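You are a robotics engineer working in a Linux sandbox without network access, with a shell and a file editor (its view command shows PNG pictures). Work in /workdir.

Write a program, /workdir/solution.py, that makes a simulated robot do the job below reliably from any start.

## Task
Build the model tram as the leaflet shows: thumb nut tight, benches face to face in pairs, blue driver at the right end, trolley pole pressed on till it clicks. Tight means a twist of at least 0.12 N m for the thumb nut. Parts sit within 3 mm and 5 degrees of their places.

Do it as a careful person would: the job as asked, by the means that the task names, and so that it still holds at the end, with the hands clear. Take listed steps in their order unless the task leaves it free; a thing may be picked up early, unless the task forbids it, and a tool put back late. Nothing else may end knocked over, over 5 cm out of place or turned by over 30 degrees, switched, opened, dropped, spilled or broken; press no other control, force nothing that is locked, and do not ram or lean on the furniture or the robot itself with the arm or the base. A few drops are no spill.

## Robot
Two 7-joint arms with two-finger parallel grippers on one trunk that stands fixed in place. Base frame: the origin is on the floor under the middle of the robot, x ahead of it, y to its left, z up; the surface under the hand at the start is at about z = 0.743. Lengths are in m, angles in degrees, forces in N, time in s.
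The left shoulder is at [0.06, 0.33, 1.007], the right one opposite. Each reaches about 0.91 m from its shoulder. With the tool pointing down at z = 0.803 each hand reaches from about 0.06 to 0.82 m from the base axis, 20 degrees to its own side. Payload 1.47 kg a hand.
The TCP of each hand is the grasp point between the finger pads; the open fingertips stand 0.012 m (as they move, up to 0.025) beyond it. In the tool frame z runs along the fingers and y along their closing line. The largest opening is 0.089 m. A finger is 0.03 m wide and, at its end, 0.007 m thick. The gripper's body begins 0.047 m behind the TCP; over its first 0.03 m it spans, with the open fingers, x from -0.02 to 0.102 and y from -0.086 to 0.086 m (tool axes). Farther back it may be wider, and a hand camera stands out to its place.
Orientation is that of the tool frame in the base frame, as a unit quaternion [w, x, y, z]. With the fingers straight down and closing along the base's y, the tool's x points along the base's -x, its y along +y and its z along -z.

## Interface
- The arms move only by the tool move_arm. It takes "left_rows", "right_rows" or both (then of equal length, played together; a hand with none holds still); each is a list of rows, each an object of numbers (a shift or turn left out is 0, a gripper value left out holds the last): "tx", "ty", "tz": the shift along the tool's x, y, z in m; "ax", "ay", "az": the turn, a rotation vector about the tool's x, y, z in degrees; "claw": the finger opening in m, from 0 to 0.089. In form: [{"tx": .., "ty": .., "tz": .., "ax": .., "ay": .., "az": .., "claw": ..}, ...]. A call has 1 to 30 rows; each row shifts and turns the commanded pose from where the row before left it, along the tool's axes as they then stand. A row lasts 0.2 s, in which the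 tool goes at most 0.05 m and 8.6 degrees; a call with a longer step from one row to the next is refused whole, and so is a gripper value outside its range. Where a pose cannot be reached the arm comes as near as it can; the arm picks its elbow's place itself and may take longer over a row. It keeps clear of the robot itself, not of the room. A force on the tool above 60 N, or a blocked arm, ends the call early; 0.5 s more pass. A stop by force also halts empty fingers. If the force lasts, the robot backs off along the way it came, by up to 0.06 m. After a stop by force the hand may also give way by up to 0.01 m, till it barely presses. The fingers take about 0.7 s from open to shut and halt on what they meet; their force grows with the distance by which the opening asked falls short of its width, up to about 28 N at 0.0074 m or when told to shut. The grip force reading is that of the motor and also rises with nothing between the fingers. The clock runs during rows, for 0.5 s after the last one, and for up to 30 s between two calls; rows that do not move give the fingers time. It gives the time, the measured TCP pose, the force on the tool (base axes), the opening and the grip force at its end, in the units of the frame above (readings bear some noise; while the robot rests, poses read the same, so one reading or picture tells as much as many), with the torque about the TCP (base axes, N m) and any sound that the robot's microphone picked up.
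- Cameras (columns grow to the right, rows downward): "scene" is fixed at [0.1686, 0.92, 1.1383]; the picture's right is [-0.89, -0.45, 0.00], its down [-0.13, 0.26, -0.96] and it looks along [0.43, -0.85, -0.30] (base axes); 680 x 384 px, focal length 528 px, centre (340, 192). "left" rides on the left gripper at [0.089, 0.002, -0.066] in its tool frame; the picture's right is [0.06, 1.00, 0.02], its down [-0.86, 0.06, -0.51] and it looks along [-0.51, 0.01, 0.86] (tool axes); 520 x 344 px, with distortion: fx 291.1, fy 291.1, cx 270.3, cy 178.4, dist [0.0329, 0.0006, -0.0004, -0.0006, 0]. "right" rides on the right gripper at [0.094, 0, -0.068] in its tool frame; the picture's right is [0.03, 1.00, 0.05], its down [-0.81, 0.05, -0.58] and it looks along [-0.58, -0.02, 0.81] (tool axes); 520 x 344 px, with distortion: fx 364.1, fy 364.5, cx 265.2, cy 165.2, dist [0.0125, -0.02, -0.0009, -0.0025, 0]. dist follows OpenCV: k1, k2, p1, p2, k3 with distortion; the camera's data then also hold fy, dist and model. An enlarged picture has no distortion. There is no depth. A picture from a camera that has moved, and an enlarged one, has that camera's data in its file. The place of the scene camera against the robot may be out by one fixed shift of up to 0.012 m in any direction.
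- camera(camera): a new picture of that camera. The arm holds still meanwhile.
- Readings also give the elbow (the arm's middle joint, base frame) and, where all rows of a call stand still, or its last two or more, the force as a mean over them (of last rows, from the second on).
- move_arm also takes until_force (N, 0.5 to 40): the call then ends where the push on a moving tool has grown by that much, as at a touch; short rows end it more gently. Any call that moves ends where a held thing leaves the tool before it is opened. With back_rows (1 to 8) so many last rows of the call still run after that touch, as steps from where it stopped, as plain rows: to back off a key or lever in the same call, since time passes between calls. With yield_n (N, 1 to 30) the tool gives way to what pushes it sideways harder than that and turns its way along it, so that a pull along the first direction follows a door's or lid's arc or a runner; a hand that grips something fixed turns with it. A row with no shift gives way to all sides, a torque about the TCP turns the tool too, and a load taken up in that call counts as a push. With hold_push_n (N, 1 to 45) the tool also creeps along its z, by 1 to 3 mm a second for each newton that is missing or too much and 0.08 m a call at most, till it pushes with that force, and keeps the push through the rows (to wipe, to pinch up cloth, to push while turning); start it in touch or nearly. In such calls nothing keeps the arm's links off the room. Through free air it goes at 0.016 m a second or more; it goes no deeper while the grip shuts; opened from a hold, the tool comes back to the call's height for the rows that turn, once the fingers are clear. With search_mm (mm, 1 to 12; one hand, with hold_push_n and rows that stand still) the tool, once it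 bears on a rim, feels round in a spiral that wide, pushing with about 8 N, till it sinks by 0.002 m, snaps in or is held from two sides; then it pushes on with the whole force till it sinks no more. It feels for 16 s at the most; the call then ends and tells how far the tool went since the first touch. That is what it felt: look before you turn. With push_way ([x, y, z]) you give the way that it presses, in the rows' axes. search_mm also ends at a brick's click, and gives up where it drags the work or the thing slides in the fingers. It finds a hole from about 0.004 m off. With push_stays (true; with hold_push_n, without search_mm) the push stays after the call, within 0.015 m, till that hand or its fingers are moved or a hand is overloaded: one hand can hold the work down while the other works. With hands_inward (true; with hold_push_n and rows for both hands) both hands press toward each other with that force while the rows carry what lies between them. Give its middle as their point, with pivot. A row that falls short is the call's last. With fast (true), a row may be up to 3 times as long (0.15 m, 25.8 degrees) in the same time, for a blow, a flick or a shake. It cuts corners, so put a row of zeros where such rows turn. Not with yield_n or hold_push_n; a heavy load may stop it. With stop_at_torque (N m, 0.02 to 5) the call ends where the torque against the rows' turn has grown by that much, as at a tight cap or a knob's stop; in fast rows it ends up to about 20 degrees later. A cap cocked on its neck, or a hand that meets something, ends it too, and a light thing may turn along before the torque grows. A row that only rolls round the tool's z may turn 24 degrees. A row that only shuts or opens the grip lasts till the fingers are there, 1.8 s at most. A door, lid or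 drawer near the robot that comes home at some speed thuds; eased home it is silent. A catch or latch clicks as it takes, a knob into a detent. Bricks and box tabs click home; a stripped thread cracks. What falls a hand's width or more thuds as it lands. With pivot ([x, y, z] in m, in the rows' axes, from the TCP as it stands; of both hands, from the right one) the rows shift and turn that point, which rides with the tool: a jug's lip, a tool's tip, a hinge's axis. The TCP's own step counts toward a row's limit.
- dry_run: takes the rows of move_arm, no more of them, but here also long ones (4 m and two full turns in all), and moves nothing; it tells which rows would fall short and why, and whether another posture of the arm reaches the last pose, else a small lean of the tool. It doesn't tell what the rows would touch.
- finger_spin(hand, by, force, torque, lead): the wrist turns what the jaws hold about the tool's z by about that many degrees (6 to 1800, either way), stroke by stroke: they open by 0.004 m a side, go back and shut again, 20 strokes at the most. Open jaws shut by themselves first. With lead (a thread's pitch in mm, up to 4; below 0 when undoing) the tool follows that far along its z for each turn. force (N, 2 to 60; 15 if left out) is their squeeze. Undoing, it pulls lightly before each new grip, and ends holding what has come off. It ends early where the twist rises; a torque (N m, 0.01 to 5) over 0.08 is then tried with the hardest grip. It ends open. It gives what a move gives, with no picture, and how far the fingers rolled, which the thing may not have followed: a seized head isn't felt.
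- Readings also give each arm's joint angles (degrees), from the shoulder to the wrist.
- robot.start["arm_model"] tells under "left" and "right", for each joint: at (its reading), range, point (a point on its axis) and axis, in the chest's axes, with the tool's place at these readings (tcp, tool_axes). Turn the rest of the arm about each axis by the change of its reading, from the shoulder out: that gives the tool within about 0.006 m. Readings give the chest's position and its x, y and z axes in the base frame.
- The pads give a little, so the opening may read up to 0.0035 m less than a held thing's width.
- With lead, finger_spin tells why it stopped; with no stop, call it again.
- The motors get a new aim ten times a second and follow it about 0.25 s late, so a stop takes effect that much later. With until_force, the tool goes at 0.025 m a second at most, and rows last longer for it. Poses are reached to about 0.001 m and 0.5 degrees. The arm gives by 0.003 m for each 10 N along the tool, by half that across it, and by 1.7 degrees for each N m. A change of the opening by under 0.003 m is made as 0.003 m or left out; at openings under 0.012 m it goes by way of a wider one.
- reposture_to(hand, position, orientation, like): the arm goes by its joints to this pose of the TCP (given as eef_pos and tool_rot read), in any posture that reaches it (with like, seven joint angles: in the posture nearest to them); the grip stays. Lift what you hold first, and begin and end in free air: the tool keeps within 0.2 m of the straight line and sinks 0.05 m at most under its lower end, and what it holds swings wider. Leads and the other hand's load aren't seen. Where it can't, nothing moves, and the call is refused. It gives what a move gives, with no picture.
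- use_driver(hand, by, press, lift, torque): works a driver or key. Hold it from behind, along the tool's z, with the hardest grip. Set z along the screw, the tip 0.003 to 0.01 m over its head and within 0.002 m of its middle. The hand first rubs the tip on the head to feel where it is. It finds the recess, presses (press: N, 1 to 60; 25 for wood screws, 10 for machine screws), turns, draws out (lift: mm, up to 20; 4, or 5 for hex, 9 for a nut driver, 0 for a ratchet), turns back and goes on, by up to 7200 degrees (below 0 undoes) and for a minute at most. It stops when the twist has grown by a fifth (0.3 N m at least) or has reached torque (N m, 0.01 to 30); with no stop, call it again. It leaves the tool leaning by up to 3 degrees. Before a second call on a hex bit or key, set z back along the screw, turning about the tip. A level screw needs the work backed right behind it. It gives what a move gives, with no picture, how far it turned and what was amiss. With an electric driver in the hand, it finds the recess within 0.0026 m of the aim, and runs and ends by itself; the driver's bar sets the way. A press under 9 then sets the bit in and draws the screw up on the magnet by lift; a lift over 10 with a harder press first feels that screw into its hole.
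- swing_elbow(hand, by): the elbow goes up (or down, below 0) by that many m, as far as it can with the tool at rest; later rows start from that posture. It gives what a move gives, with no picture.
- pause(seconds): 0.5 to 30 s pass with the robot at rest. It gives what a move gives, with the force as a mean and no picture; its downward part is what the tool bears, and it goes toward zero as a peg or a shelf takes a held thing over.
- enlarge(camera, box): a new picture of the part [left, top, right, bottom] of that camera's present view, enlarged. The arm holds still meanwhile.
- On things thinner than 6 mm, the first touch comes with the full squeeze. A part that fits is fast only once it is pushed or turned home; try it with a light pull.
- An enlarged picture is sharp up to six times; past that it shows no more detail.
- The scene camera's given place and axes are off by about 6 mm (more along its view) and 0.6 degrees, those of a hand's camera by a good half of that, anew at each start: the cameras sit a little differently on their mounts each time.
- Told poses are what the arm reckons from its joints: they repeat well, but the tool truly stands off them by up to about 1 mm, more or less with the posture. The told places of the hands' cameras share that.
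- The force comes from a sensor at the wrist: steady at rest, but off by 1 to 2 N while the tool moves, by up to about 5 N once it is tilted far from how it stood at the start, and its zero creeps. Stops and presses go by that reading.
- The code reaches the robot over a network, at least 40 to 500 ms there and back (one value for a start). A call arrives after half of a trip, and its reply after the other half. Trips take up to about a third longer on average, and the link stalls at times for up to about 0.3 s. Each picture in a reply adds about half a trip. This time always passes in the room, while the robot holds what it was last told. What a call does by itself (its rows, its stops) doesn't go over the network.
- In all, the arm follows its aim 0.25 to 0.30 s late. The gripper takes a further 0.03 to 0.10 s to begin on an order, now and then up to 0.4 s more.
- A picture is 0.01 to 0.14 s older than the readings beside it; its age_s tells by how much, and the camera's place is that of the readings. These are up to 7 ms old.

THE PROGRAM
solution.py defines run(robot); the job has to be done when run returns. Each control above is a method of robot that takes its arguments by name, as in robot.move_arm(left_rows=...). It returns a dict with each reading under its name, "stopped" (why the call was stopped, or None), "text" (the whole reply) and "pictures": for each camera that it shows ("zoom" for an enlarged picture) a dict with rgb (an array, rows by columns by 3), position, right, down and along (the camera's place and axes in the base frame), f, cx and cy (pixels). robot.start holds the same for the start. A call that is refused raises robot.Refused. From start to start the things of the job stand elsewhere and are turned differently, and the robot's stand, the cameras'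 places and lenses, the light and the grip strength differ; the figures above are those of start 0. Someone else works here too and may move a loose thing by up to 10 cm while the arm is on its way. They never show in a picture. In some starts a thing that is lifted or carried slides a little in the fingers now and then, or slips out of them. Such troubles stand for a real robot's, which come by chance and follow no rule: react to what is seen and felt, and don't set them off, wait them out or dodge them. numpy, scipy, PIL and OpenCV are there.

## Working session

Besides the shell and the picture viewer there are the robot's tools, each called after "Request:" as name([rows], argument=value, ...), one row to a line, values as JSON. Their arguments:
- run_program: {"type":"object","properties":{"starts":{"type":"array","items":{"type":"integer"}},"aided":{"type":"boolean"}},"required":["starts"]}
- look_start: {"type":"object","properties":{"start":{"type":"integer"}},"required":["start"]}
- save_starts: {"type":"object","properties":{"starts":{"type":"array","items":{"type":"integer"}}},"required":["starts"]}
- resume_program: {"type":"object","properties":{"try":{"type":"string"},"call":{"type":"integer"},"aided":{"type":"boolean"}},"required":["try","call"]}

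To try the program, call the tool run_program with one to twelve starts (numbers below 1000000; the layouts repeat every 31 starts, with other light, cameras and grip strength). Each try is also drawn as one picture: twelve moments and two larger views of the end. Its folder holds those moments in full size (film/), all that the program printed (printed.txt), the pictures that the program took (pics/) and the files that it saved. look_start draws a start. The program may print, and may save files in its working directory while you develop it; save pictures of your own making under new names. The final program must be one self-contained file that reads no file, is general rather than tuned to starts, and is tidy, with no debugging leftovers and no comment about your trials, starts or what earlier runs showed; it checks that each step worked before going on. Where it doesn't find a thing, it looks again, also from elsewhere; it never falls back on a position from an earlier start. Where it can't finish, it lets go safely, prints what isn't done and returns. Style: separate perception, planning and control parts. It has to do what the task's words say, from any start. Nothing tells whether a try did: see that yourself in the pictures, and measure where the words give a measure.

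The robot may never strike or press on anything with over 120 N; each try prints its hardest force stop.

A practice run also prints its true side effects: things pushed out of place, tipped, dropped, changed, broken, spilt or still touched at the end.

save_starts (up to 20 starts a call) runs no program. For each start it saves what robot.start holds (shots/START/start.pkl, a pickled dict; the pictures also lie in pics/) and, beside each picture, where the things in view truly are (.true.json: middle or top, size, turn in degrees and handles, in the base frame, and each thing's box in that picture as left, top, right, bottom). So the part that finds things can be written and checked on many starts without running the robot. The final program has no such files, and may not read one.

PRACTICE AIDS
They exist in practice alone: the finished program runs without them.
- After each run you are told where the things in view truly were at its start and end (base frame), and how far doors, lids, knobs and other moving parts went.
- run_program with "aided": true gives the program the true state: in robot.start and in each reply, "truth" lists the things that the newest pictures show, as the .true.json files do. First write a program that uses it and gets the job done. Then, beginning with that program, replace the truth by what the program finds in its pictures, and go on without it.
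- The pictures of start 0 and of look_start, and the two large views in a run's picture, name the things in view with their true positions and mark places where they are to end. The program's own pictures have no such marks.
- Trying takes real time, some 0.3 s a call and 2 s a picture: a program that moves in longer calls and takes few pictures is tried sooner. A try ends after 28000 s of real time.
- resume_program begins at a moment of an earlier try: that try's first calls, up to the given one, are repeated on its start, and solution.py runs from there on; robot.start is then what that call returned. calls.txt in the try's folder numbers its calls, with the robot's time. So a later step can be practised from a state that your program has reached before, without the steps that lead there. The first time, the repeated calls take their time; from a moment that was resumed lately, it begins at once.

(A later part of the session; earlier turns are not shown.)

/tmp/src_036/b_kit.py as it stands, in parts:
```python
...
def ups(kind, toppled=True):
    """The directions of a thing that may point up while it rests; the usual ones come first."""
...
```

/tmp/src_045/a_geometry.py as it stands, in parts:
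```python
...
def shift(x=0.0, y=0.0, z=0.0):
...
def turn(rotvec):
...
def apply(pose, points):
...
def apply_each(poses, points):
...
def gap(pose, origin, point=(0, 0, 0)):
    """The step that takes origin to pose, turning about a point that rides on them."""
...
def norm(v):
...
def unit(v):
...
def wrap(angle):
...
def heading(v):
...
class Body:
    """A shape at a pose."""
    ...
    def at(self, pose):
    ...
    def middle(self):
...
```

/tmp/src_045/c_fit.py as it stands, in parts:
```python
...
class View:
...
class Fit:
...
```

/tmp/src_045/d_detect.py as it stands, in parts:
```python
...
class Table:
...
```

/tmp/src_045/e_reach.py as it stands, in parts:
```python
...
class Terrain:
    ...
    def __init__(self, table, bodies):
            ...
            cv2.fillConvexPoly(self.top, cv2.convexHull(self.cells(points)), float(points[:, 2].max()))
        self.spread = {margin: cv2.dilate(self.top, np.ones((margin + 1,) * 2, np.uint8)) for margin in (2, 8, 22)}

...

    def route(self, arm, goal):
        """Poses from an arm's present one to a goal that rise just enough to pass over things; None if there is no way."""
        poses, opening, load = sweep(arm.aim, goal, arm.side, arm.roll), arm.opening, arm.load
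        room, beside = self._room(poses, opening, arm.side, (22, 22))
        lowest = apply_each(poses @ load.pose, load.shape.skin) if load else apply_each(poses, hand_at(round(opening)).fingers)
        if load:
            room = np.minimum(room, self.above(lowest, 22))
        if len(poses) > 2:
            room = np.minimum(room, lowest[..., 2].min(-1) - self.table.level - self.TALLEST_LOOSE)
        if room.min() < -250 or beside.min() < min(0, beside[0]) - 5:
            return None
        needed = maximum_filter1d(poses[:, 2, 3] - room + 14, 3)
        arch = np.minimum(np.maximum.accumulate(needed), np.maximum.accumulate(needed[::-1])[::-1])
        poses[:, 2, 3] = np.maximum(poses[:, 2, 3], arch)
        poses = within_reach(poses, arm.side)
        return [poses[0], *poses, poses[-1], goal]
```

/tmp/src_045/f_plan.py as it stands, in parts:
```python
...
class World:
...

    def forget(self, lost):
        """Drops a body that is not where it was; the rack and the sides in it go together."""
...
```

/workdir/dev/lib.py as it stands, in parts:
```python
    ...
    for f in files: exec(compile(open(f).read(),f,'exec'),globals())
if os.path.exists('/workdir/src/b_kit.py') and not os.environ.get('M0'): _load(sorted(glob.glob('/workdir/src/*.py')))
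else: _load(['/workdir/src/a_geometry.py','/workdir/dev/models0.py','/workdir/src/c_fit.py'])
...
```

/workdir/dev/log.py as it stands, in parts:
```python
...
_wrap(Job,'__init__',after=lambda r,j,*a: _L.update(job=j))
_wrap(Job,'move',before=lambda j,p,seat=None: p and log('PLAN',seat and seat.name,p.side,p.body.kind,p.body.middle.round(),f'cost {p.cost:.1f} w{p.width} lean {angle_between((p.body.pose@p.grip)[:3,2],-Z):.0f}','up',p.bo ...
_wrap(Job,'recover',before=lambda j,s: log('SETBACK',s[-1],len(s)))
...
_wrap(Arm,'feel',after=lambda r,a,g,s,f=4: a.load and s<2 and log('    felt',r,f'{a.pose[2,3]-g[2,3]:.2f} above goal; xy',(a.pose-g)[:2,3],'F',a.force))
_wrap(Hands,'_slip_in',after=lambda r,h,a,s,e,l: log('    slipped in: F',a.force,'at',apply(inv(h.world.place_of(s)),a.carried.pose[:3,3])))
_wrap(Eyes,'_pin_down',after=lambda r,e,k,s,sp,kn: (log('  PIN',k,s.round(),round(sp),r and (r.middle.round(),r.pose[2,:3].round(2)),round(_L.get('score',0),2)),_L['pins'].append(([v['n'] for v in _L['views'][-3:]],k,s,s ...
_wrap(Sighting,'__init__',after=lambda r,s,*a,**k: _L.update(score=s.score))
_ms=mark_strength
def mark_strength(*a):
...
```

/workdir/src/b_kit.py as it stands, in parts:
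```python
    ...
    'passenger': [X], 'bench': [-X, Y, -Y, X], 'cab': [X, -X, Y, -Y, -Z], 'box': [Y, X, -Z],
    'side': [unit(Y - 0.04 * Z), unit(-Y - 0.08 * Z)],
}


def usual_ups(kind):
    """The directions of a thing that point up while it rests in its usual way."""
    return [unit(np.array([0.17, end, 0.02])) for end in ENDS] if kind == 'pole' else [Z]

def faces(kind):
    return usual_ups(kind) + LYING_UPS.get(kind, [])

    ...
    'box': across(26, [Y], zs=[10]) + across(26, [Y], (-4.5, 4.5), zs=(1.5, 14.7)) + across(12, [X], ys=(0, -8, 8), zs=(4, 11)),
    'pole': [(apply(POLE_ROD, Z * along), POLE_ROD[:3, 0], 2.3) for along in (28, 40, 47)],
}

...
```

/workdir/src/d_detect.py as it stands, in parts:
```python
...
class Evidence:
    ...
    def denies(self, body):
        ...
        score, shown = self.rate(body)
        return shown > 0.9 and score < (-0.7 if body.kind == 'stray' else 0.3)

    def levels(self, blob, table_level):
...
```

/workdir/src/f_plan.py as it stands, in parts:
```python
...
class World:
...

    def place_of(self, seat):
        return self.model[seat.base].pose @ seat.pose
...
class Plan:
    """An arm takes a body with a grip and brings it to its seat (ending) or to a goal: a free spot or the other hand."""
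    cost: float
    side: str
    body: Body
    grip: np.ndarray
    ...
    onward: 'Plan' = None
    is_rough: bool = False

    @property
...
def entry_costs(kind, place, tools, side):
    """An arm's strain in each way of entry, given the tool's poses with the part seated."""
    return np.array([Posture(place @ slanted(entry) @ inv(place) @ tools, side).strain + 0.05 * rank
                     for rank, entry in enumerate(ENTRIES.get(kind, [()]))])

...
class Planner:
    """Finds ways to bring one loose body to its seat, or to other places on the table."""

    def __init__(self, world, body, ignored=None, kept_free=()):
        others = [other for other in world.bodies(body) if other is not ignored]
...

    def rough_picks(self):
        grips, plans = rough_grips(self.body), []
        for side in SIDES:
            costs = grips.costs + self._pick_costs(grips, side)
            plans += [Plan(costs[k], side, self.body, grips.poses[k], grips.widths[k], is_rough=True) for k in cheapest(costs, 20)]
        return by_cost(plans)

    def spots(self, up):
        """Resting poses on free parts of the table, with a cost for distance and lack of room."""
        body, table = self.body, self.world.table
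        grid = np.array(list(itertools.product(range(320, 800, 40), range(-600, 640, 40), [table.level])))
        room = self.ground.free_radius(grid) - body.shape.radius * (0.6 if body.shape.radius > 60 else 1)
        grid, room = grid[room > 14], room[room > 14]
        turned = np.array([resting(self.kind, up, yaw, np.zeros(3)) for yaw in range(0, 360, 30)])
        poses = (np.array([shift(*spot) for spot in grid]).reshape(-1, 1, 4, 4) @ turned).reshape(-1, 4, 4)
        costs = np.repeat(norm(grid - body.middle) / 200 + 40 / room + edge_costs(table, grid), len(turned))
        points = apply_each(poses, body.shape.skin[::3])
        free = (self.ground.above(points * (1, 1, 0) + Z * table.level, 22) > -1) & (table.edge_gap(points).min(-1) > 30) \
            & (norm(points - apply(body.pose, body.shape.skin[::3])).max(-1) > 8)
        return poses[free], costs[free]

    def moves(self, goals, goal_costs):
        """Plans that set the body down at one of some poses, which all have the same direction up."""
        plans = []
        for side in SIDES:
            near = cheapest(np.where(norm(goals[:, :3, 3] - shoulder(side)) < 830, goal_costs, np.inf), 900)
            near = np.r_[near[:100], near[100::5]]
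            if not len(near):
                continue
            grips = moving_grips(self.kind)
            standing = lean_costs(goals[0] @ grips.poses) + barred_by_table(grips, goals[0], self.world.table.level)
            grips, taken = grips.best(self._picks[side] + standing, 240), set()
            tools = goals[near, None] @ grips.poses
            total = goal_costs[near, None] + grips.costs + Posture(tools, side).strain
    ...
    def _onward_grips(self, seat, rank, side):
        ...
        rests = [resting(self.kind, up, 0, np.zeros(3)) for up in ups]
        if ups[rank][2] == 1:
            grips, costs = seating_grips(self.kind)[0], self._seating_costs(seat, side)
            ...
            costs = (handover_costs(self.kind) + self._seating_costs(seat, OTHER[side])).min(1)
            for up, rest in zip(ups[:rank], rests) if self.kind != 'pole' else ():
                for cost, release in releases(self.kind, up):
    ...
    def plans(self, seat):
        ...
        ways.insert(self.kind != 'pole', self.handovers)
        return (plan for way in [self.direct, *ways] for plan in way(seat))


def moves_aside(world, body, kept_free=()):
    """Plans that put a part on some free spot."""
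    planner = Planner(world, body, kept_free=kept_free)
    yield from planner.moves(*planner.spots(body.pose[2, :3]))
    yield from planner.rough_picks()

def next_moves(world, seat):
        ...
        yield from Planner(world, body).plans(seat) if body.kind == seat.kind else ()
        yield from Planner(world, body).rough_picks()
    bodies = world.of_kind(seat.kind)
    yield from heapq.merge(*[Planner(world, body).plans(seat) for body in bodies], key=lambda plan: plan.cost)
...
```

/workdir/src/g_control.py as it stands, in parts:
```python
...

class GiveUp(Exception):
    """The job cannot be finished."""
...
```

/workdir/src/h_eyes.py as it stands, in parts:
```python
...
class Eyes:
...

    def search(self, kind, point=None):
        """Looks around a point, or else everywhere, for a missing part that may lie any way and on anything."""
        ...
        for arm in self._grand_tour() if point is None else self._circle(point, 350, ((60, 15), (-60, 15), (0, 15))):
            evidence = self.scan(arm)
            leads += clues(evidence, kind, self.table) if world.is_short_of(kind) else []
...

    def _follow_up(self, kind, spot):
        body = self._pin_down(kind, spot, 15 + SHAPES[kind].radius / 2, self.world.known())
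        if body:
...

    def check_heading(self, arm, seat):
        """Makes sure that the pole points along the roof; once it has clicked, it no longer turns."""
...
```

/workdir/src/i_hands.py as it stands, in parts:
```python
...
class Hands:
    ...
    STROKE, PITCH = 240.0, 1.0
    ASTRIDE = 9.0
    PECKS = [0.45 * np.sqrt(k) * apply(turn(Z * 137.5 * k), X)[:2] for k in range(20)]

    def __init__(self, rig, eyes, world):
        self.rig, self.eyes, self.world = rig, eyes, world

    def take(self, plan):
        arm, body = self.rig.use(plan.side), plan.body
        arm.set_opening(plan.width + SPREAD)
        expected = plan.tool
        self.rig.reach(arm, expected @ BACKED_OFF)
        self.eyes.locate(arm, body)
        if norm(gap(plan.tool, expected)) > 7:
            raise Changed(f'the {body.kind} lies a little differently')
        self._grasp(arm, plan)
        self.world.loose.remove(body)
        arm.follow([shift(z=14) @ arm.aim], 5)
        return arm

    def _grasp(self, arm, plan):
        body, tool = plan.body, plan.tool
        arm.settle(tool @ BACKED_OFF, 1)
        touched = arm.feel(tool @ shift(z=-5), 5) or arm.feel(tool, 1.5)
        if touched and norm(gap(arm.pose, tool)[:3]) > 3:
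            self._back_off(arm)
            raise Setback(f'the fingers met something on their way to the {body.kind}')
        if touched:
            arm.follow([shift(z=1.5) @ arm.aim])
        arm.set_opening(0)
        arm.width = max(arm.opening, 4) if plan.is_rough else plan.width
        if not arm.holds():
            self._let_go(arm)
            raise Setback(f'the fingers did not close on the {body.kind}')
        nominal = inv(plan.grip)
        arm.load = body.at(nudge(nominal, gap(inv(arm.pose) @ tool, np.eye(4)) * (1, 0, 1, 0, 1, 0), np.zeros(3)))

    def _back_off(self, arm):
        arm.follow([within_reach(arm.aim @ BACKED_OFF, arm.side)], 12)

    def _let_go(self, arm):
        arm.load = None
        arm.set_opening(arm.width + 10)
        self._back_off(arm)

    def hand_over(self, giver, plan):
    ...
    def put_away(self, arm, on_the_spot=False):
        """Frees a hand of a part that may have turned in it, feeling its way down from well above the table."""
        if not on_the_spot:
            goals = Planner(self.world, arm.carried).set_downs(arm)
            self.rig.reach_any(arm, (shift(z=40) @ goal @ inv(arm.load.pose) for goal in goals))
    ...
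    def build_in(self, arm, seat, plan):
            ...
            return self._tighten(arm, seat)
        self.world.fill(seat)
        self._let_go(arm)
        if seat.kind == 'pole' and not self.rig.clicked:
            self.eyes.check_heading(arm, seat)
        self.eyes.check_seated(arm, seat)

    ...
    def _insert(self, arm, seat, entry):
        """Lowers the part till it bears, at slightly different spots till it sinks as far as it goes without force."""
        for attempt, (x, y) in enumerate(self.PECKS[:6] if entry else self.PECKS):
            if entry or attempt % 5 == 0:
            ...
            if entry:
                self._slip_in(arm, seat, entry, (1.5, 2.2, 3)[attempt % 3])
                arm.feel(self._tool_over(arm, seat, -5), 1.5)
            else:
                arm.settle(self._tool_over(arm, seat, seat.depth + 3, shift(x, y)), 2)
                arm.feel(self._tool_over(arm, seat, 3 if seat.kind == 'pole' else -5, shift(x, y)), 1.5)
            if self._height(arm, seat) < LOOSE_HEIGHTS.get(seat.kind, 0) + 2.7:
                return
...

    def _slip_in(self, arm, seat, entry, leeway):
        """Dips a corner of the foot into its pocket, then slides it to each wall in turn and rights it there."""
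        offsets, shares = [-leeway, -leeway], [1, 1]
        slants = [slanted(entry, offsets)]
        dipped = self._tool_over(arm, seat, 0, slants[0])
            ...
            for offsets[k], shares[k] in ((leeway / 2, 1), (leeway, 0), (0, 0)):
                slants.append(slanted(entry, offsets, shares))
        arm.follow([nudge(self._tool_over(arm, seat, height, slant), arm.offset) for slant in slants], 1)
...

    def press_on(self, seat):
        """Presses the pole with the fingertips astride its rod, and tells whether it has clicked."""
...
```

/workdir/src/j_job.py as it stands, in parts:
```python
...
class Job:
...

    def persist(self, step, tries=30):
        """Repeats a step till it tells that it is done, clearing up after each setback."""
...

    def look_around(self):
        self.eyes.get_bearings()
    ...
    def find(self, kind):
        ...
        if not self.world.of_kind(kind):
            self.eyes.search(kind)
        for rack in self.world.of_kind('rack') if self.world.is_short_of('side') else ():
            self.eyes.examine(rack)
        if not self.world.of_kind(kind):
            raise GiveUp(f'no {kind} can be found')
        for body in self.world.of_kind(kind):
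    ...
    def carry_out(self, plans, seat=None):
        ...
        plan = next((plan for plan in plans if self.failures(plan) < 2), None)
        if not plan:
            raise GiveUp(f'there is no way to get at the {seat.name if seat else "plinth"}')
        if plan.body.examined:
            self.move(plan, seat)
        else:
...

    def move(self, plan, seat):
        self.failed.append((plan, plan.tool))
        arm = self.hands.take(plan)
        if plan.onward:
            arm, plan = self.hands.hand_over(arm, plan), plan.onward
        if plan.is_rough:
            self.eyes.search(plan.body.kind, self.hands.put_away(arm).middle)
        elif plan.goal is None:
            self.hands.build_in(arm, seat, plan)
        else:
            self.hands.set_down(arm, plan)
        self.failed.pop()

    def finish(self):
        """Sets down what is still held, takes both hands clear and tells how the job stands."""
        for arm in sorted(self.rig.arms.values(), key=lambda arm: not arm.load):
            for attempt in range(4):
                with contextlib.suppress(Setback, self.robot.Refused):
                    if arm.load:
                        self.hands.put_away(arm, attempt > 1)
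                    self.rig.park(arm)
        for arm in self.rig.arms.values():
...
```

View /workdir/runs/045_start24/film.png

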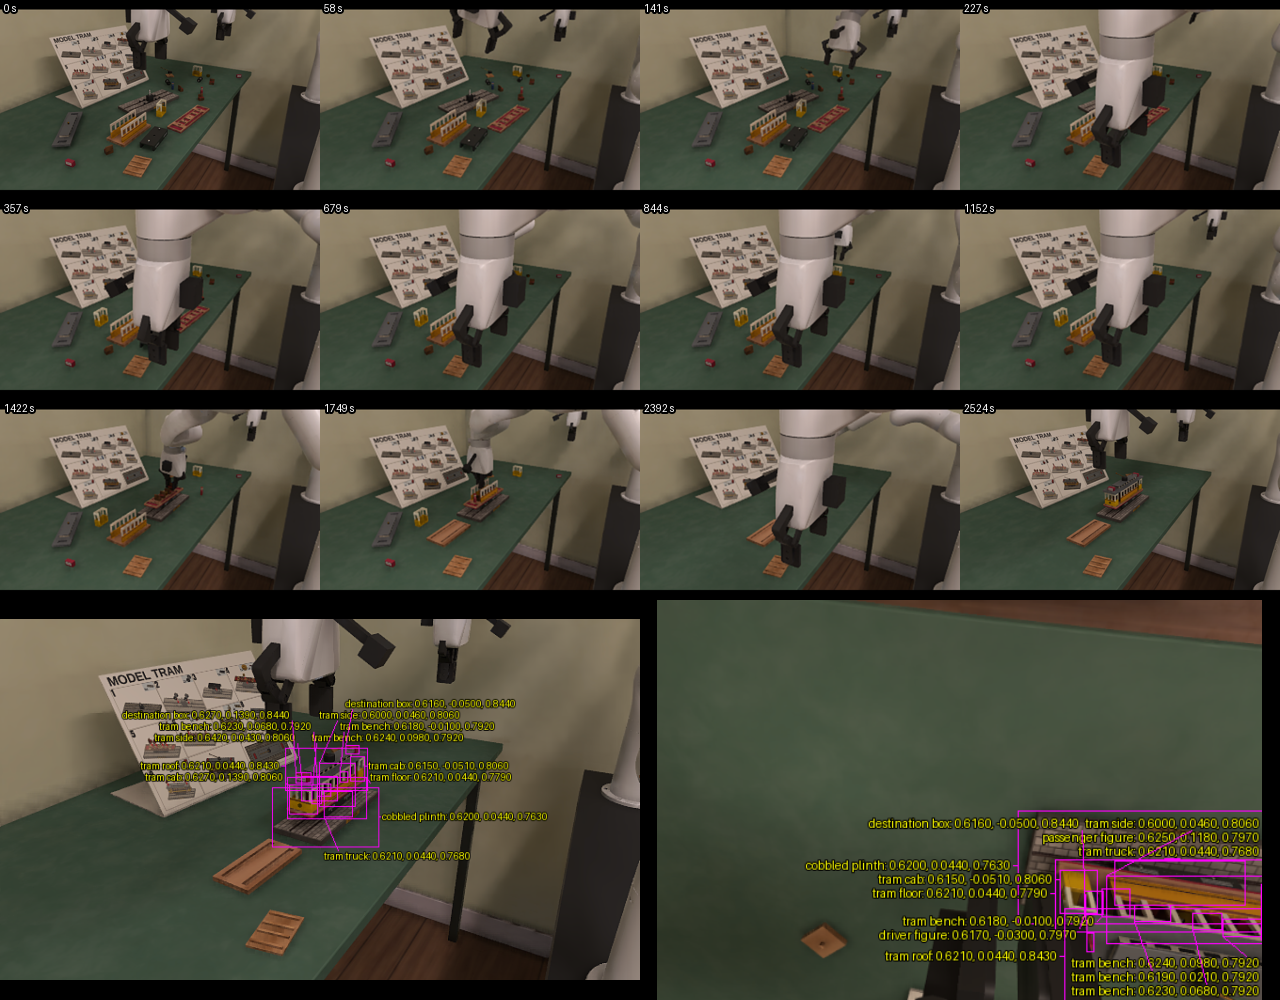

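```bash
cd /workdir/dev; cat ed.py; cat > /tmp/e.py <<'E'
from ed import *
# ---- kit
sub('b_kit.py',"""    'side': [unit(Y - 0.04 * Z), unit(-Y - 0.08 * Z)],
""","""    'side': [unit(Y - 0.04 * Z), unit(-Y - 0.08 * Z)],
    'pole': [*[unit(np.array([0.17, end, 0.02])) for end in ENDS], unit(-0.45 * X - 0.89 * Z)],
""")
sub('b_kit.py',"[unit(np.array([0.17, end, 0.02])) for end in ENDS] if kind == 'pole' else [Z]","LYING_UPS[kind][:2] if kind == 'pole' else [Z]")
sub('b_kit.py',"return usual_ups(kind) + LYING_UPS.get(kind, [])","return [Z, *LYING_UPS.get(kind, ())]")
sub('b_kit.py',"""    'pole': [(apply(POLE_ROD, Z * along), POLE_ROD[:3, 0], 2.3) for along in (28, 40, 47)],
""","""    'pole': [(apply(POLE_ROD, point), POLE_ROD[:3, :3] @ axis, width) for point, axis, width in
             across(2.3, [X, Y], zs=(28, 47)) + across(2.3, AROUND, zs=[40])] + across(24, AROUND, zs=[7]),
""")
# ---- reach
sub('e_reach.py',"for margin in (2, 8, 22)}","for margin in (2, 8, 22, 40)}")
between('e_reach.py',"    def route(self, arm, goal):","        poses = within_reach(poses, arm.side)\n",'''    def route(self, arm, goal):
        """Poses from an arm's present one to a goal, or None: an empty hand arches over things, a load is kept low."""
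        poses, opening, load = sweep(arm.aim, goal, arm.side, arm.roll), arm.opening, arm.load
        room, beside = self._room(poses, opening, arm.side, (22, 22))
        lowest = apply_each(poses, hand_at(round(opening)).fingers)
        if load:
            lowest = np.concatenate([lowest, apply_each(poses @ load.pose, load.shape.skin)], -2)
            room = np.minimum(room, self.above(lowest, 40) - 4)
        elif len(poses) > 2:
            room = np.minimum(room, lowest[..., 2].min(-1) - self.table.level - self.TALLEST_LOOSE)
        if room.min() < -250 or beside.min() < min(0, beside[0]) - 5:
            return None
        needed = maximum_filter1d(poses[:, 2, 3] - room + 14, 3)
        arch = np.minimum(np.maximum.accumulate(needed), np.maximum.accumulate(needed[::-1])[::-1])
        poses[:, 2, 3] = grey_closing(needed, 3) if load else np.maximum(poses[:, 2, 3], arch)
''')
E
python3 - < /tmp/e.py; grep -n "ndimage" ../src/*.py; tail -8 ../src/e_reach.py; grep -n "class Body" -A52 ../src/a_geometry.py; cat t21.py t25.py t26.py
```

```text
def sub(path,a,b):
    path='/workdir/src/'+path if '/' not in path else path
    s=open(path).read(); assert s.count(a)==1,(path,s.count(a),a); open(path,'w').write(s.replace(a,b))
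def between(path,a,b,new):
    path='/workdir/src/'+path if '/' not in path else path
    s=open(path).read(); i=s.index(a); j=s.index(b,i) if b else len(s); open(path,'w').write(s[:i]+new+s[j:])
../src/a_geometry.py:16:from scipy.ndimage import maximum_filter1d
            room = np.minimum(room, lowest[..., 2].min(-1) - self.table.level - self.TALLEST_LOOSE)
        if room.min() < -250 or beside.min() < min(0, beside[0]) - 5:
            return None
        needed = maximum_filter1d(poses[:, 2, 3] - room + 14, 3)
        arch = np.minimum(np.maximum.accumulate(needed), np.maximum.accumulate(needed[::-1])[::-1])
        poses[:, 2, 3] = grey_closing(needed, 3) if load else np.maximum(poses[:, 2, 3], arch)
        poses = within_reach(poses, arm.side)
        return [poses[0], *poses, poses[-1], goal]
217:class Body:
218-    """A shape at a pose."""
219-
220-    def __init__(self, kind, pose, shape=None):
221-        self.kind, self.pose, self.shape = kind, pose, shape or SHAPES[kind]
222-        self.examined = False
223-
224-    def at(self, pose):
225-        return Body(self.kind, pose, self.shape)
226-
227-    def members(self):
228-        if isinstance(self.shape, Assembly):
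229-            return [member.at(self.pose @ member.pose) for member in self.shape.members]
230-        return [self]
231-
232-    def is_same(self, other):
233-        return self.kind == other.kind and norm(self.middle - other.middle) < 11
234-
235-    def penetrates(self, other):
236-        """Whether more of it lies inside another body than errors of fitting explain."""
237-        return (other.shape.distance(apply(inv(other.pose) @ self.pose, self.shape.skin)) < -1.2).mean() > 0.03
238-
239-    @property
240-    def middle(self):
241-        return apply(self.pose, self.shape.middle)
242-
243-    @property
244-    def hull(self):
245-        return apply(self.pose, self.shape.hull)
246-
247-    def surroundings(self, margin):
248-        return (self.hull[:, None] + margin * np.vstack([np.eye(3), -np.eye(3)])).reshape(-1, 3)
249-
250-
251-def cast(bodies, eye, rays):
252-    """Distance, normal, paint and body number (-1 for none) of each ray's first hit."""
253-    depth, normal = np.full(len(rays), 1e5), np.tile(Z, (len(rays), 1))
254-    paint, owner = np.full(len(rays), PAINT['table']), np.full(len(rays), -1)
255-    for number, body in enumerate(bodies):
256-        rotation = body.pose[:3, :3]
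257-        d, n, p = body.shape.cast(apply(inv(body.pose), eye), rays @ rotation)
258-        first = d < depth
259-        depth[first], normal[first], paint[first], owner[first] = d[first], n[first] @ rotation.T, p[first], number
260-    return depth, normal, paint, owner
# righting plans from every face, in a saved world: t21.py kinds
from rv import *
R=Run('036_start9'); rng=np.random.default_rng(int(os.environ.get('SEED',0)))
EXTRA={'bench':[unit(np.array([-15.5,0,-12]))],'nut':[unit(np.array([.67,0,.74]))],'driver':[-Z],'truck':[X],'floor':[Y],'roof':[Y],'side':[-Z],'pole':[Z]}
for kind in sys.argv[1:]:
    seat=[s for s in SEATS if s.kind==kind][0]; t=time.time(); n=len(moving_grips(kind).poses); handover_costs(kind); print(kind,n,'grips',f'{time.time()-t:.0f}s')
    st=[s for n,s in sorted(R.states.items()) if len(s['model'])==SEATS.index(seat)+1][0]
    for up in faces(kind)+EXTRA.get(kind,[]):
        W=world_of(st); b=W.of_kind(kind)[0]; goals,_=Planner(W,b).spots(up); goals=goals[goals[:,0,3]<700]; b.pose=goals[rng.integers(len(goals))]; out=[]; t=time.time()
        for it in range(6):
            b.pose=at_rest(b,W.table.level); p=next(Planner(W,b).plans(seat),None)
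            if not p: out.append('NONE'); break
            l1=angle_between((b.pose@p.grip)[:3,2],-Z)
            if p.ending is not None: out.append(f'{p.side[0]} seat'); break
            l2=angle_between((p.goal@p.grip)[:3,2],-Z); pts=apply(inv(p.grip),b.shape.skin); depth=tip_length(p.width)-pts[(np.abs(pts[:,0])<14.5)&(np.abs(pts[:,1])>p.width/2-.45),2].min(initial=99)
            out.append(f'{p.side[0]} c{p.cost:.0f} w{p.width} d{depth:.0f} {l1:.0f}>{l2:.0f} '+('hand' if p.onward else str(p.goal[2,:3].round(1))))
            if p.onward: break
            ups=[apply(l,u) for u in faces(kind) for l in likenesses(kind)]; u=max(ups,key=lambda u:u@p.goal[2,:3]); b.pose=p.goal; b.pose=nudge(b.pose,np.r_[0,0,0,swing(p.goal[:3,:3]@u,Z)],b.middle); b.pose=shift(z=W.table.level-b.hull[:,2].min())@b.pose
        print('  ',up.round(1),f'{time.time()-t:.0f}s',' | '.join(out),flush=True)
from lib import *
from scipy.spatial import ConvexHull, Delaunay
for kind in [*LYING_UPS,'pole','wheelset']:
    sh=SHAPES[kind]; g=np.stack(np.meshgrid(*[np.linspace(a,b,60) for a,b in zip(sh.low,sh.high)]),-1).reshape(-1,3); com=g[sh.distance(g)<0].mean(0)
    H=ConvexHull(sh.hull); seen={}
    for eq,simp in zip(H.equations,H.simplices): seen.setdefault(tuple(eq.round(2)+0),set()).update(simp)
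    out=[]
    for eq,idx in seen.items():
        n=unit(np.array(eq[:3])); R=turn(swing(-n,Z)); P=apply(R,sh.hull[list(idx)])[:,:2]; c=apply(R,com)[:2]
        try: h2=ConvexHull(P)
        except Exception: continue
        m=-(h2.equations[:,:2]@c+h2.equations[:,2]).max()
        if m>0.3: out.append((tuple(-n.round(2)+0),round(np.degrees(np.arctan2(m,-(n@com+eq[3]))))))
    print(kind,com.round(1),[tuple(u.round(2)) for u in faces(kind)],'\n   ',out[:12])
from rv import *
def show(p): return p and f"{p.side} {p.body.kind} {p.body.middle.round()} rough {p.is_rough} c{p.cost:.1f} w{p.width} lean {angle_between(p.tool[:3,2],-Z):.0f} "+('seat' if p.goal is None else f"{'hand' if p.onward else 'to'} {p.goal[:3,3].round()} {p.goal[2,:3].round(1)}")
for a in sys.argv[1:]:
    name,n=a.split(':'); R=Run(name); n=int(n); w=world_of(R.states[n] if n in R.states else R.meta[n]['state']); seat=[s for s in SEATS if s.name not in w.model][0]; t=time.time()
    print(a,seat.name,[(b.kind,b.middle.round(),b.pose[2,:3].round(2)) for b in w.movable() if w.is_on_model(b)],'->',show(next(next_moves(w,seat),None)),f'{time.time()-t:.0f}s')
```

```bash
cd /workdir/dev; cat > /tmp/e.py <<'E'
from ed import *
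sub('a_geometry.py',"import maximum_filter1d","import grey_closing, maximum_filter1d")
between('e_reach.py',"    def route(self, arm, goal):","        poses = within_reach(poses, arm.side)\n",'''    def route(self, arm, goal):
        """Poses from an arm's present one to a goal, or None. They arch over things; a well-held load is kept low."""
        poses, opening, load = sweep(arm.aim, goal, arm.side, arm.roll), arm.opening, arm.load
        room, beside = self._room(poses, opening, arm.side, (22, 22))
        lowest, stays_low = apply_each(poses, hand_at(round(opening)).fingers), load and load.examined
        if load:
            lowest = np.concatenate([lowest, apply_each(poses @ load.pose, load.shape.skin)], -2)
            room = np.minimum(room, self.above(lowest, 40) - 2 - load.shape.radius / 10)
        if len(poses) > 2 and not stays_low:
            room = np.minimum(room, lowest[..., 2].min(-1) - self.table.level - self.TALLEST_LOOSE)
        if room.min() < -250 or beside.min() < min(0, beside[0]) - 5:
            return None
        needed = maximum_filter1d(poses[:, 2, 3] - room + 14, 3)
        arch = np.minimum(np.maximum.accumulate(needed), np.maximum.accumulate(needed[::-1])[::-1])
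        poses[:, 2, 3] = grey_closing(needed, 3) if stays_low and len(poses) > 3 else np.maximum(poses[:, 2, 3], arch)
''')
# ---- detect
sub('d_detect.py',"""        return shown > 0.9 and score < (-0.7 if body.kind == 'stray' else 0.3)
""","""        if shown > 0.9 and body.kind == 'stray':
            return self.strange[silhouette(self.view, self.view.project(body.hull))].mean() < 0.17
        return shown > 0.9 and score < 0.3
""")
# ---- plan
sub('f_plan.py',"""    def place_of(self, seat):""",'''    def distrust(self, kind):
        """Keeps the loose parts of a kind only as things in the way, till they are recognised anew; returns them."""
        bodies = self.of_kind(kind)
        self.loose = [Body('stray', body.pose, body.shape) if body in bodies else body for body in self.loose]
        return bodies

    def place_of(self, seat):''')
sub('f_plan.py',"""    is_rough: bool = False
""","""    manner: str = 'exact'
""")
sub('f_plan.py','''    """An arm takes a body with a grip and brings it to its seat (ending) or to a goal: a free spot or the other hand."""
''','''    """An arm takes a body with a grip and brings it to its seat (ending) or to a goal: a free spot or the other hand.

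    In a 'rough' manner the body may turn in the fingers; in a 'pushing' one they stay shut behind it."""
''')
sub('f_plan.py',"side).strain + 0.05 * rank\n","side).strain + (rank > 0 and kind in FIGURES)\n")
sub('f_plan.py','''"""An arm's strain in each way of entry, given the tool's poses with the part seated."""''','''"""An arm's strain in each way of entry, given the tool's poses with the part seated; figures enter best lengthwise."""''')
between('f_plan.py',"    def rough_picks(self):","    def spots(self, up):",'''    def rough_picks(self):
        grips, plans = rough_grips(self.body), []
        for side in SIDES:
            room = self.terrain.above(apply_each(self.body.pose @ grips.poses, hand_at(19).fingers), 2)
            costs = np.where(room > 0, grips.costs + self._pick_costs(grips, side), np.inf)
            plans += [Plan(costs[k], side, self.body, grips.poses[k], grips.widths[k], manner='rough') for k in cheapest(costs, 12)]
        return by_cost(plans)[:12:3]

    def pushes(self):
        """Plans in which shut fingers push the body from a tight spot to one with more room."""
        body, skin, plans = self.body, apply(self.body.pose, self.body.shape.skin), []
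        for yaw, distance in itertools.product(heading(body.pose[:, 0]) + np.arange(0, 360, 15), (30, 60, 100, 150)):
            frame = shift(*body.middle[:2], skin[:, 2].min() + 2) @ turn(Z * yaw)
            steps = np.array([shift(*frame[:3, 1] * share * distance) for share in np.linspace(0, 1, 6)])
            room = self._room_after(apply_each(steps, skin))
            local = apply(inv(frame), skin)
            behind = local[np.abs(local[:, 0]) < 18, 1].min() - self.PUSH_GAP
            for side, lean, flip in itertools.product(SIDES, (0, -25, 25), (0, 180)) if room else ():
                tool = frame @ shift(0, behind, abs(lean) / 4) @ turn(Y * lean) @ turn(Z * flip) @ DOWN @ shift(z=-tip_length(0))
                tools = np.array([tool @ BACKED_OFF, *steps @ tool])
                cost = effort(tools, side).max() + distance / 100 + 100 / room
                if np.isfinite(cost) and self.terrain.headroom(tools, 0, side).min() > 0.4:
                    plans.append(Plan(cost, side, body, inv(body.pose) @ tool, 0, steps[-1] @ body.pose, manner='pushing'))
        return by_cost(plans)[:4]

    def _room_after(self, stages):
        """The mean free room round a pushed body, given its points at each stage; zero if it gains none or meets anything."""
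        buried = (stages[..., 2] < self.terrain.height(stages) - 1.5).mean(1)
        before, after = (np.minimum(self.terrain.free_radius(stages[k]), 30).mean() for k in (0, -1))
        is_safe = buried.max() < buried[0] + 0.01 and self.world.table.edge_gap(stages[-1]).min() > 40
        return after if is_safe and after > before + 2 else 0

''')
sub('f_plan.py','''to other places on the table."""
''','''to other places on the table."""
    PUSH_GAP = 18.0
''')
sub('f_plan.py',"for up, rest in zip(ups[:rank], rests) if self.kind != 'pole' else ():","for up, rest in zip(ups[:rank], rests):")
sub('f_plan.py',"        if ups[rank][2] == 1:","        if rank == 0:")
sub('f_plan.py',"""        return (plan for way in [self.direct, *ways] for plan in way(seat))
""",'''        return (plan for way in [self.direct, *ways] for plan in way(seat))

    def makeshifts(self):
        """Plans that only change how the body lies, for when no exact grip gets at it."""
        yield from self.rough_picks()
        yield from self.pushes()
''')
sub('f_plan.py',"    yield from planner.rough_picks()","    yield from planner.makeshifts()")
sub('f_plan.py',"""else ()
        yield from Planner(world, body).rough_picks()""","""else ()
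        yield from Planner(world, body).makeshifts()""")
sub('f_plan.py',"        yield from Planner(world, body).rough_picks()","        yield from Planner(world, body).makeshifts()")
# ---- control
sub('g_control.py','''class GiveUp(Exception):''','''class Stuck(Setback):
    """No part of a kind is known that can be got at."""

    def __init__(self, reason, kind):
        super().__init__(reason)
        self.kind = kind


class GiveUp(Exception):''')
# ---- eyes
between('h_eyes.py',"    def search(self, kind, point=None):","            evidence = self.scan(arm)",'''    def search_everywhere(self, kind):
        """Looks all over the table for a missing part, then closely at whatever may be it or hide it."""
        world = self.world
        for surplus in (other for other in COUNTS if len(world.of_kind(other)) > world.left_to_build(other)):
            world.distrust(surplus)
        self.search(kind)
        spots = [body.middle + 8 * Z for body in world.loose if body.kind in FIXTURES]
        if 'floor' in world.model:
            spots += list(apply(world.model['floor'].pose, [(x, y, 15 - abs(y)) for y in (0, -40, 40) for x in (-75, 0, 75)]))
        for spot in spots:
            if not world.of_kind(kind):
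                self._follow_up(kind, spot, 40)

    def search(self, kind, point=None):
        """Looks around a point, or else from all stations, for a missing part that may lie any way and on anything."""
        world, leads, followed = self.world, [], []
        self.doubted.add(kind)
        if point is not None:
            point = np.r_[point[:2], world.terrain().height(point) + 12]
            leads.append((0.3, point))
        for arm in self._grand_tour() if point is None else self._circle(point, 350, ((60, 15), (-60, 15), (0, 15))):
''')
sub('h_eyes.py',"""    def _follow_up(self, kind, spot):
        body = self._pin_down(kind, spot, 15 + SHAPES[kind].radius / 2, self.world.known())""","""    def _follow_up(self, kind, spot, spread=15):
        body = self._pin_down(kind, spot, spread + SHAPES[kind].radius / 2, self.world.known())""")
sub('h_eyes.py',"    def check_heading(self, arm, seat):",'''    def floor_skew(self, arm, helper):
        """Finds the floor and the plinth each by itself, and returns the angle between them; zero if it does not show."""
        world, view = self.world, arm.picture()
        floor, plinth = (Fit(world.model[name], [view], [*world.known(world.model[name]), helper.hand], NUDGED, 6)
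                         for name in ('floor', 'plinth'))
        if min(floor.quality, plinth.quality) < 0.6:
            return 0.0
        world.move_model(world.model['floor'], floor.pose)
        world.model['plinth'].pose = plinth.pose
        return wrap(heading(floor.pose[:, 0]) - heading(plinth.pose[:, 0]))

    def check_heading(self, arm, seat):''')
# ---- hands
between('i_hands.py',"    def take(self, plan):","        arm.set_opening(0)\n        arm.width",'''    def take(self, plan):
        arm = self._approach(plan, plan.width + SPREAD)
        self._grasp(arm, plan)
        self.world.loose.remove(plan.body)
        arm.follow([shift(z=14) @ arm.aim], 5)
        return arm

    def push(self, plan):
        arm = self._approach(plan, 0)
        self._come_down(arm, plan)
        self.world.loose.remove(plan.body)
        arm.feel(shift(*(plan.goal - plan.body.pose)[:2, 3]) @ arm.pose, 4, 6)
        self._back_off(arm)

    def _approach(self, plan, opening):
        """Brings a hand before the body of a plan and takes a last look at that; returns the arm."""
        arm, expected = self.rig.use(plan.side), plan.tool
        arm.set_opening(opening)
        self.rig.reach(arm, expected @ BACKED_OFF)
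        self.eyes.locate(arm, plan.body)
        if norm(gap(plan.tool, expected)) > 7:
            raise Changed(f'the {plan.body.kind} lies a little differently')
        return arm

    def _come_down(self, arm, plan):
        tool = plan.tool
        arm.settle(tool @ BACKED_OFF, 1)
        touched = arm.feel(tool @ shift(z=-5), 5) or arm.feel(tool, 1.5)
        if touched and norm(gap(arm.pose, tool)[:3]) > 3:
            self._back_off(arm)
            raise Setback(f'the fingers met something on their way to the {plan.body.kind}')
        if touched:
            arm.follow([shift(z=1.5) @ arm.aim])

    def _grasp(self, arm, plan):
        body, tool = plan.body, plan.tool
        self._come_down(arm, plan)
''')
sub('i_hands.py',"if plan.is_rough else","if plan.manner == 'rough' else")
sub('i_hands.py',"(1, 0, 1, 0, 1, 0), np.zeros(3)))\n","(1, 0, 1, 0, 1, 0), np.zeros(3)))\n        arm.load.examined = True\n")
sub('i_hands.py',"        if not on_the_spot:\n","        arm.load.examined = False\n        if not on_the_spot:\n")
sub('i_hands.py',"for k in range(20)]\n","for k in range(20)]\n    PECKS_ASLANT = [(x, 0) for x in (0, 0, 1.1, -1.1, 2.2, -2.2)]\n")
sub('i_hands.py',"self.PECKS[:6] if entry","self.PECKS_ASLANT if entry")
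sub('i_hands.py',"""                self._slip_in(arm, seat, entry, (1.5, 2.2, 3)[attempt % 3])
                arm.feel(self._tool_over(arm, seat, -5), 1.5)
            else:
                arm.settle(self._tool_over(arm, seat, seat.depth + 3, shift(x, y)), 2)
                arm.feel(self._tool_over(arm, seat, 3 if seat.kind == 'pole' else -5, shift(x, y)), 1.5)
""","""                self._slip_in(arm, seat, entry, 2.5 if attempt else 1.5, shift(x, y))
            else:
                arm.settle(self._tool_over(arm, seat, seat.depth + 3, shift(x, y)), 2)
            arm.feel(self._tool_over(arm, seat, 3 if seat.kind == 'pole' else -5, shift(x, y)), 1.5)
""")
sub('i_hands.py',"def _slip_in(self, arm, seat, entry, leeway):","def _slip_in(self, arm, seat, entry, leeway, aside):")
sub('i_hands.py',"slants = [slanted(entry, offsets)]","slants = [aside @ slanted(entry, offsets)]")
sub('i_hands.py',"slants.append(slanted(entry, offsets, shares))","slants.append(aside @ slanted(entry, offsets, shares))")
sub('i_hands.py',"""            self.world.fill(seat)
        with contextlib.suppress(Setback):
""","""            self.world.fill(seat)
            with contextlib.suppress(Setback):
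                self._square_floor(arm, helper)
        with contextlib.suppress(Setback):
""")
sub('i_hands.py',"    def press_on(self, seat):",'''    def _square_floor(self, arm, helper):
        """Turns the floor back in line with the plinth if screwing has skewed it, and draws the nut tight again."""
        floor, (grips, _), on_nut = self.world.model['floor'], seating_grips('floor'), arm.pose
        grip = min(grips.poses, key=lambda grip: abs(Posture(floor.pose @ grip, arm.side).roll))
        plan, arm.load = Plan(0, arm.side, floor, grip, grips.widths[0]), None
        arm.set_opening(plan.width + SPREAD)
        arm.twist(arm.roll - Posture(plan.tool, arm.side).roll, 23)
        skew = self.eyes.floor_skew(arm, helper)
        if abs(skew) < self.SQUARE:
            return
        self._come_down(arm, plan)
        for give in (0.3, 0.6, 0.9):
            if abs(skew) > self.SQUARE:
                arm.settle(plan.tool, 1)
                arm.set_opening(0)
                arm.twist(skew + np.sign(skew) * give, 1)
                arm.set_opening(plan.width + SPREAD)
                skew = self.eyes.floor_skew(arm, helper)
        flats = 30 * round(heading((inv(on_nut) @ arm.pose)[:, 0]) / 30)
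        arm.settle(shift(*(floor.pose - on_nut)[:2, 3]) @ on_nut @ turn(Z * flats), 1)
        unloaded = arm.torque[2]
        arm.set_opening(0)
        self._draw_tight(arm, unloaded)

    def press_on(self, seat):''')
sub('i_hands.py',"    ASTRIDE = 9.0\n","    ASTRIDE, SQUARE = 9.0, 0.7\n")
# ---- job
between('j_job.py',"    def persist(self","    def look_around",'''    def persist(self, step, tries=40):
        """Repeats a step till it tells that it is done, clearing up after each setback."""
        self.failed, pending, dead_ends = [], [], 0
        for _ in range(tries):
            try:
                if pending:
                    self.recover(pending)
                    pending = []
                if step():
                    return
            except (Setback, self.robot.Refused) as setback:
                print('Setback:', setback)
                pending.append(setback)
                dead_ends += isinstance(setback, Stuck)
            if dead_ends > 2:
                break
        raise GiveUp('a step keeps failing')

    def recover(self, setbacks):
        """Frees the hands, and looks at what may have changed."""
        first, world = setbacks[0], self.world
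        lost = [(setback.kind, setback.point) for setback in setbacks if isinstance(setback, Lost)]
        unsure = [self.hands.put_away(self.rig.use(arm.side), len(setbacks) > 2) for arm in self.rig.arms.values() if arm.load]
        if len(setbacks) > 2 or isinstance(first, Changed):
            return
        if isinstance(first, Stuck):
            unsure += world.distrust(world.of_kind(first.kind))
        elif not lost:
            unsure += world.distrust([plan.body for plan, _ in self.failed[-1:] if plan.body in world.loose])
        if world.model:
            self.eyes.find_model()
        for kind, point in lost + [(body.kind, body.middle) for body in unsure]:
            self.eyes.search(kind, point)

''')
sub('f_plan.py','''    def distrust(self, kind):
        """Keeps the loose parts of a kind only as things in the way, till they are recognised anew; returns them."""
        bodies = self.of_kind(kind)
''','''    def distrust(self, bodies):
        """Keeps some loose parts only as things in the way, till they are recognised anew; returns them."""
''')
sub('h_eyes.py',"""        for surplus in (other for other in COUNTS if len(world.of_kind(other)) > world.left_to_build(other)):
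            world.distrust(surplus)
""","""        world.distrust([body for body in world.movable() if len(world.of_kind(body.kind)) > world.left_to_build(body.kind)])
""")
sub('j_job.py',"            self.eyes.search(kind)\n","            self.eyes.search_everywhere(kind)\n")
sub('j_job.py',"raise GiveUp(f'no {kind} can be found')","raise Stuck(f'no {kind} can be found', kind)")
sub('j_job.py',"""        if not plan:
            raise GiveUp(f'there is no way to get at the {seat.name if seat else "plinth"}')
""","""        if not plan:
            kind = seat.kind if seat else 'plinth'
            raise Stuck(f'there is no way to get at the {kind}', kind)
""")
between('j_job.py',"    def move(self, plan, seat):","    def finish(self):",'''    def move(self, plan, seat):
        self.failed.append((plan, plan.tool))
        if plan.manner == 'pushing':
            self.hands.push(plan)
            self.eyes.search(plan.body.kind, plan.body.at(plan.goal).middle)
        elif plan.manner == 'rough':
            self.eyes.search(plan.body.kind, self.hands.put_away(self.hands.take(plan)).middle)
        else:
            self.carry(plan, seat)
            self.failed.pop()

    def carry(self, plan, seat):
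        arm = self.hands.take(plan)
        if plan.onward:
            arm, plan = self.hands.hand_over(arm, plan), plan.onward
        if plan.goal is None:
            self.hands.build_in(arm, seat, plan)
        else:
            self.hands.set_down(arm, plan)

''')
sub('/workdir/dev/log.py',"'ROUGH' if p.is_rough else","p.manner.upper() if p.manner!='exact' else")
sub('/workdir/dev/log.py',"lambda r,h,a,s,e,l:","lambda r,h,a,s,e,l,_:")
sub('/workdir/dev/log.py',"_ms=mark_strength","_wrap(Eyes,'floor_skew',after=lambda r,*a: log(f'SKEW {r:.2f}'))\n_ms=mark_strength")
sub('/workdir/dev/t26.py',"rough {p.is_rough}","{p.manner}")
E
python3 - < /tmp/e.py; for s in 20 21 22 23 30; do grep -E "^\[[0-9]+ " ../runs/045_start$s/log.txt | grep -E "PLAN|PIN|note" | tail -2 | sed 's/  */ /g' | cut -c1-150; done; cat sl.py
```

```text
[377 678s] PLAN floor left floor [460. 150. 736.] cost 14.3 w58 lean 0 up [0. 0. 1.] [600. 600. 732.] [0. 0. 1.] to 0
[397 712s] note stray [437. 204. 762.] 11 [0. 0. 1.]
[1808 2821s] PLAN trolley pole right pole [ 792. -402. 750.] cost 13.9 w23.0 lean 25 up [-0.5 0.1 -0.9] ROUGH
[1813 2828s] PLAN trolley pole right pole [ 794. -398. 750.] cost 13.9 w13.0 lean 25 up [-0.5 0.1 -0.9] ROUGH
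[691 1144s] PIN driver [ 640. -240. 762.] 12 (array([ 639., -240., 762.]), array([-0., 0., 1.])) 0.75
[691 1144s] PLAN driver right driver [ 639. -240. 762.] cost 0.0 w12 lean 0 up [-0. 0. 1.] seat
[2315 3732s] note pole [ 756. -151. 755.] -155 [ 0.16 0.98 -0.08]
[2327 3751s] PIN pole [ 756. -151. 755.] 12 None 0.61
[395 765s] note box [435. -36. 745.] 104 [-0. -0. 1.]
[411 798s] PIN floor [488. -9. 741.] 12 (array([488., -9., 741.]), array([ 0., -0., 1.])) 0.84
# very short log: one line for each plan
import sys,glob,re
for d in sorted(glob.glob(f'/workdir/runs/{sys.argv[1]}*')):
    out=[]; cur=''
    for l in open(d+'/log.txt'):
        m=re.match(r'\[(\d+) (\d+)s\] +(.*)',l)
        if not m: out.append(l.rstrip()[:150]); continue
        n,t,s=m.groups(); s=re.sub(' +',' ',s).replace('array','').replace('[ ','[')
        if s.startswith('PLAN'):
            k=re.search(r'(left|right) (\w+) \[',s); lean=re.search(r'lean (\d+)',s)[1]
            out.append(f" |{n} {k[1][0].upper()}:{k[2][:5]}"+('' if s.endswith('seat') else '-hand' if 'handover' in s else '-ROUGH' if 'ROUGH' in s else f'-mv{lean}'))
        elif s.startswith('HEIGHT'):
            h=float(re.search(r' (-?\d+\.\d)\d F',s)[1])
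            if h>2: out.append(f' {h:.0f}')
        elif s.startswith('< pushed'): out.append(' p'+s.split()[2])
        elif s.startswith('< dry_run'): out.append(' ~')
        elif s.startswith('DROPPED'): out.append(' DROP')
        elif s.startswith('swivel'): out.append(f" sw{float(s.split()[-1]):.1f}")
        elif s.startswith('SETBACK') and 'slipped out' in s: out.append(' lost')
        elif s.startswith('<') and ('thud' in s or 'left the tool' in s or 'snap' in s): out.append(' thud' if 'thud' in s else ' snap' if 'snap' in s else ' SLIP')
        elif s.startswith('PIN'): out.append(' pin-' if 'None' in s else ' pin')
        elif s.startswith(('SETBACK','END','REFUSED','<','Traceback','PIN','DROPPED')): out.append(f'\n  [{n}] {s[:110]}\n')
    print(d.split('/')[-1],''.join(out).replace('\n\n','\n'))
```

```bash
cd /workdir/dev; cat > /tmp/e.py <<'E'
from ed import *
between('f_plan.py',"    def forget(self, lost):","    def place_of",'''    def _with_rack(self, bodies):
        """Some bodies and, where one is the rack or stands in it, the rack and all that is in it."""
        def is_at(body, others):
            return any(norm((other.middle - body.middle)[:2]) < 30 for other in others)

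        racks = [rack for rack in self.of_kind('rack') if is_at(rack, bodies)]
        return [body for body in self.loose if body in bodies or is_at(body, racks)]

    def forget(self, lost):
        gone = self._with_rack([lost])
        self.loose = [body for body in self.loose if body not in gone]

    def distrust(self, bodies):
        """Keeps some loose parts only as things in the way, till they are recognised anew; returns them."""
        unsure = self._with_rack(bodies)
        self.loose = [Body('stray', body.pose, body.shape) if body in unsure else body for body in self.loose]
        return bodies

''')
sub('/workdir/dev/sl.py',"else '-ROUGH' if 'ROUGH' in s else","else '-ROUGH' if 'ROUGH' in s else '-PUSH' if 'PUSH' in s else")
sub('/workdir/dev/sl.py',"        elif s.startswith('swivel')","        elif s.startswith('SKEW'): out.append(' sk'+s[5:])\n        elif s.startswith('swivel')")
E
python3 - < /tmp/e.py; cat > /tmp/t.py <<'E'
from rv import *
for s in (21,23,30):
    R=Run(f'045_start{s}'); print(s,[(n,[b[1][2,:3].round(1).tolist() for b in st['loose'] if b[0]=='pole']) for n,st in R.states.items() if len(st['model'])==19][::3],max(R.meta))
E
python3 - < /tmp/t.py; python3 t21.py pole
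```

```text
21 [(919, [[0.2, 1.0, -0.0]]), (1027, [[0.2, -1.0, 0.1]]), (1155, [[-0.5, 0.1, -0.9]]), (1246, [[-0.5, 0.1, -0.9]]), (1308, [[-0.5, 0.1, -0.9]]), (1399, [[0.1, -1.0, 0.1]]), (1480, [[-0.5, -0.1, -0.9]]), (1582, [[0.1, -1.0, 0.0]]), (1687, [[-0.5, -0.1, -0.9]]), (1778, [[-0.5, 0.1, -0.9]])] 1820
23 [(1267, [[0.2, 1.0, 0.0]]), (1360, [[0.2, 1.0, 0.1]]), (1445, [[0.1, -1.0, 0.0]]), (1506, [[-0.5, -0.1, -0.9]]), (1554, [[-0.5, -0.1, -0.9]]), (1763, [[-0.5, -0.0, -0.9]]), (1815, [[-0.5, -0.0, -0.9]]), (1996, [[-0.5, 0.1, -0.9]]), (2049, [[-0.5, 0.1, -0.9]]), (2140, [[-0.5, -0.1, -0.9]])] 2327
30 [] 411
pole 7447 grips 4s
   [0. 0. 1.] 0s r seat
   [ 0.2 -1.   0. ] 1s r c13 w2.3 d1 38>36 hand
   [0.2 1.  0. ] 2s r c14 w2.3 d1 38>38 hand
   [-0.5 -0.  -0.9] 2s r c13 w2.3 d2 3>80 hand
   [0. 0. 1.] 0s r seat
```

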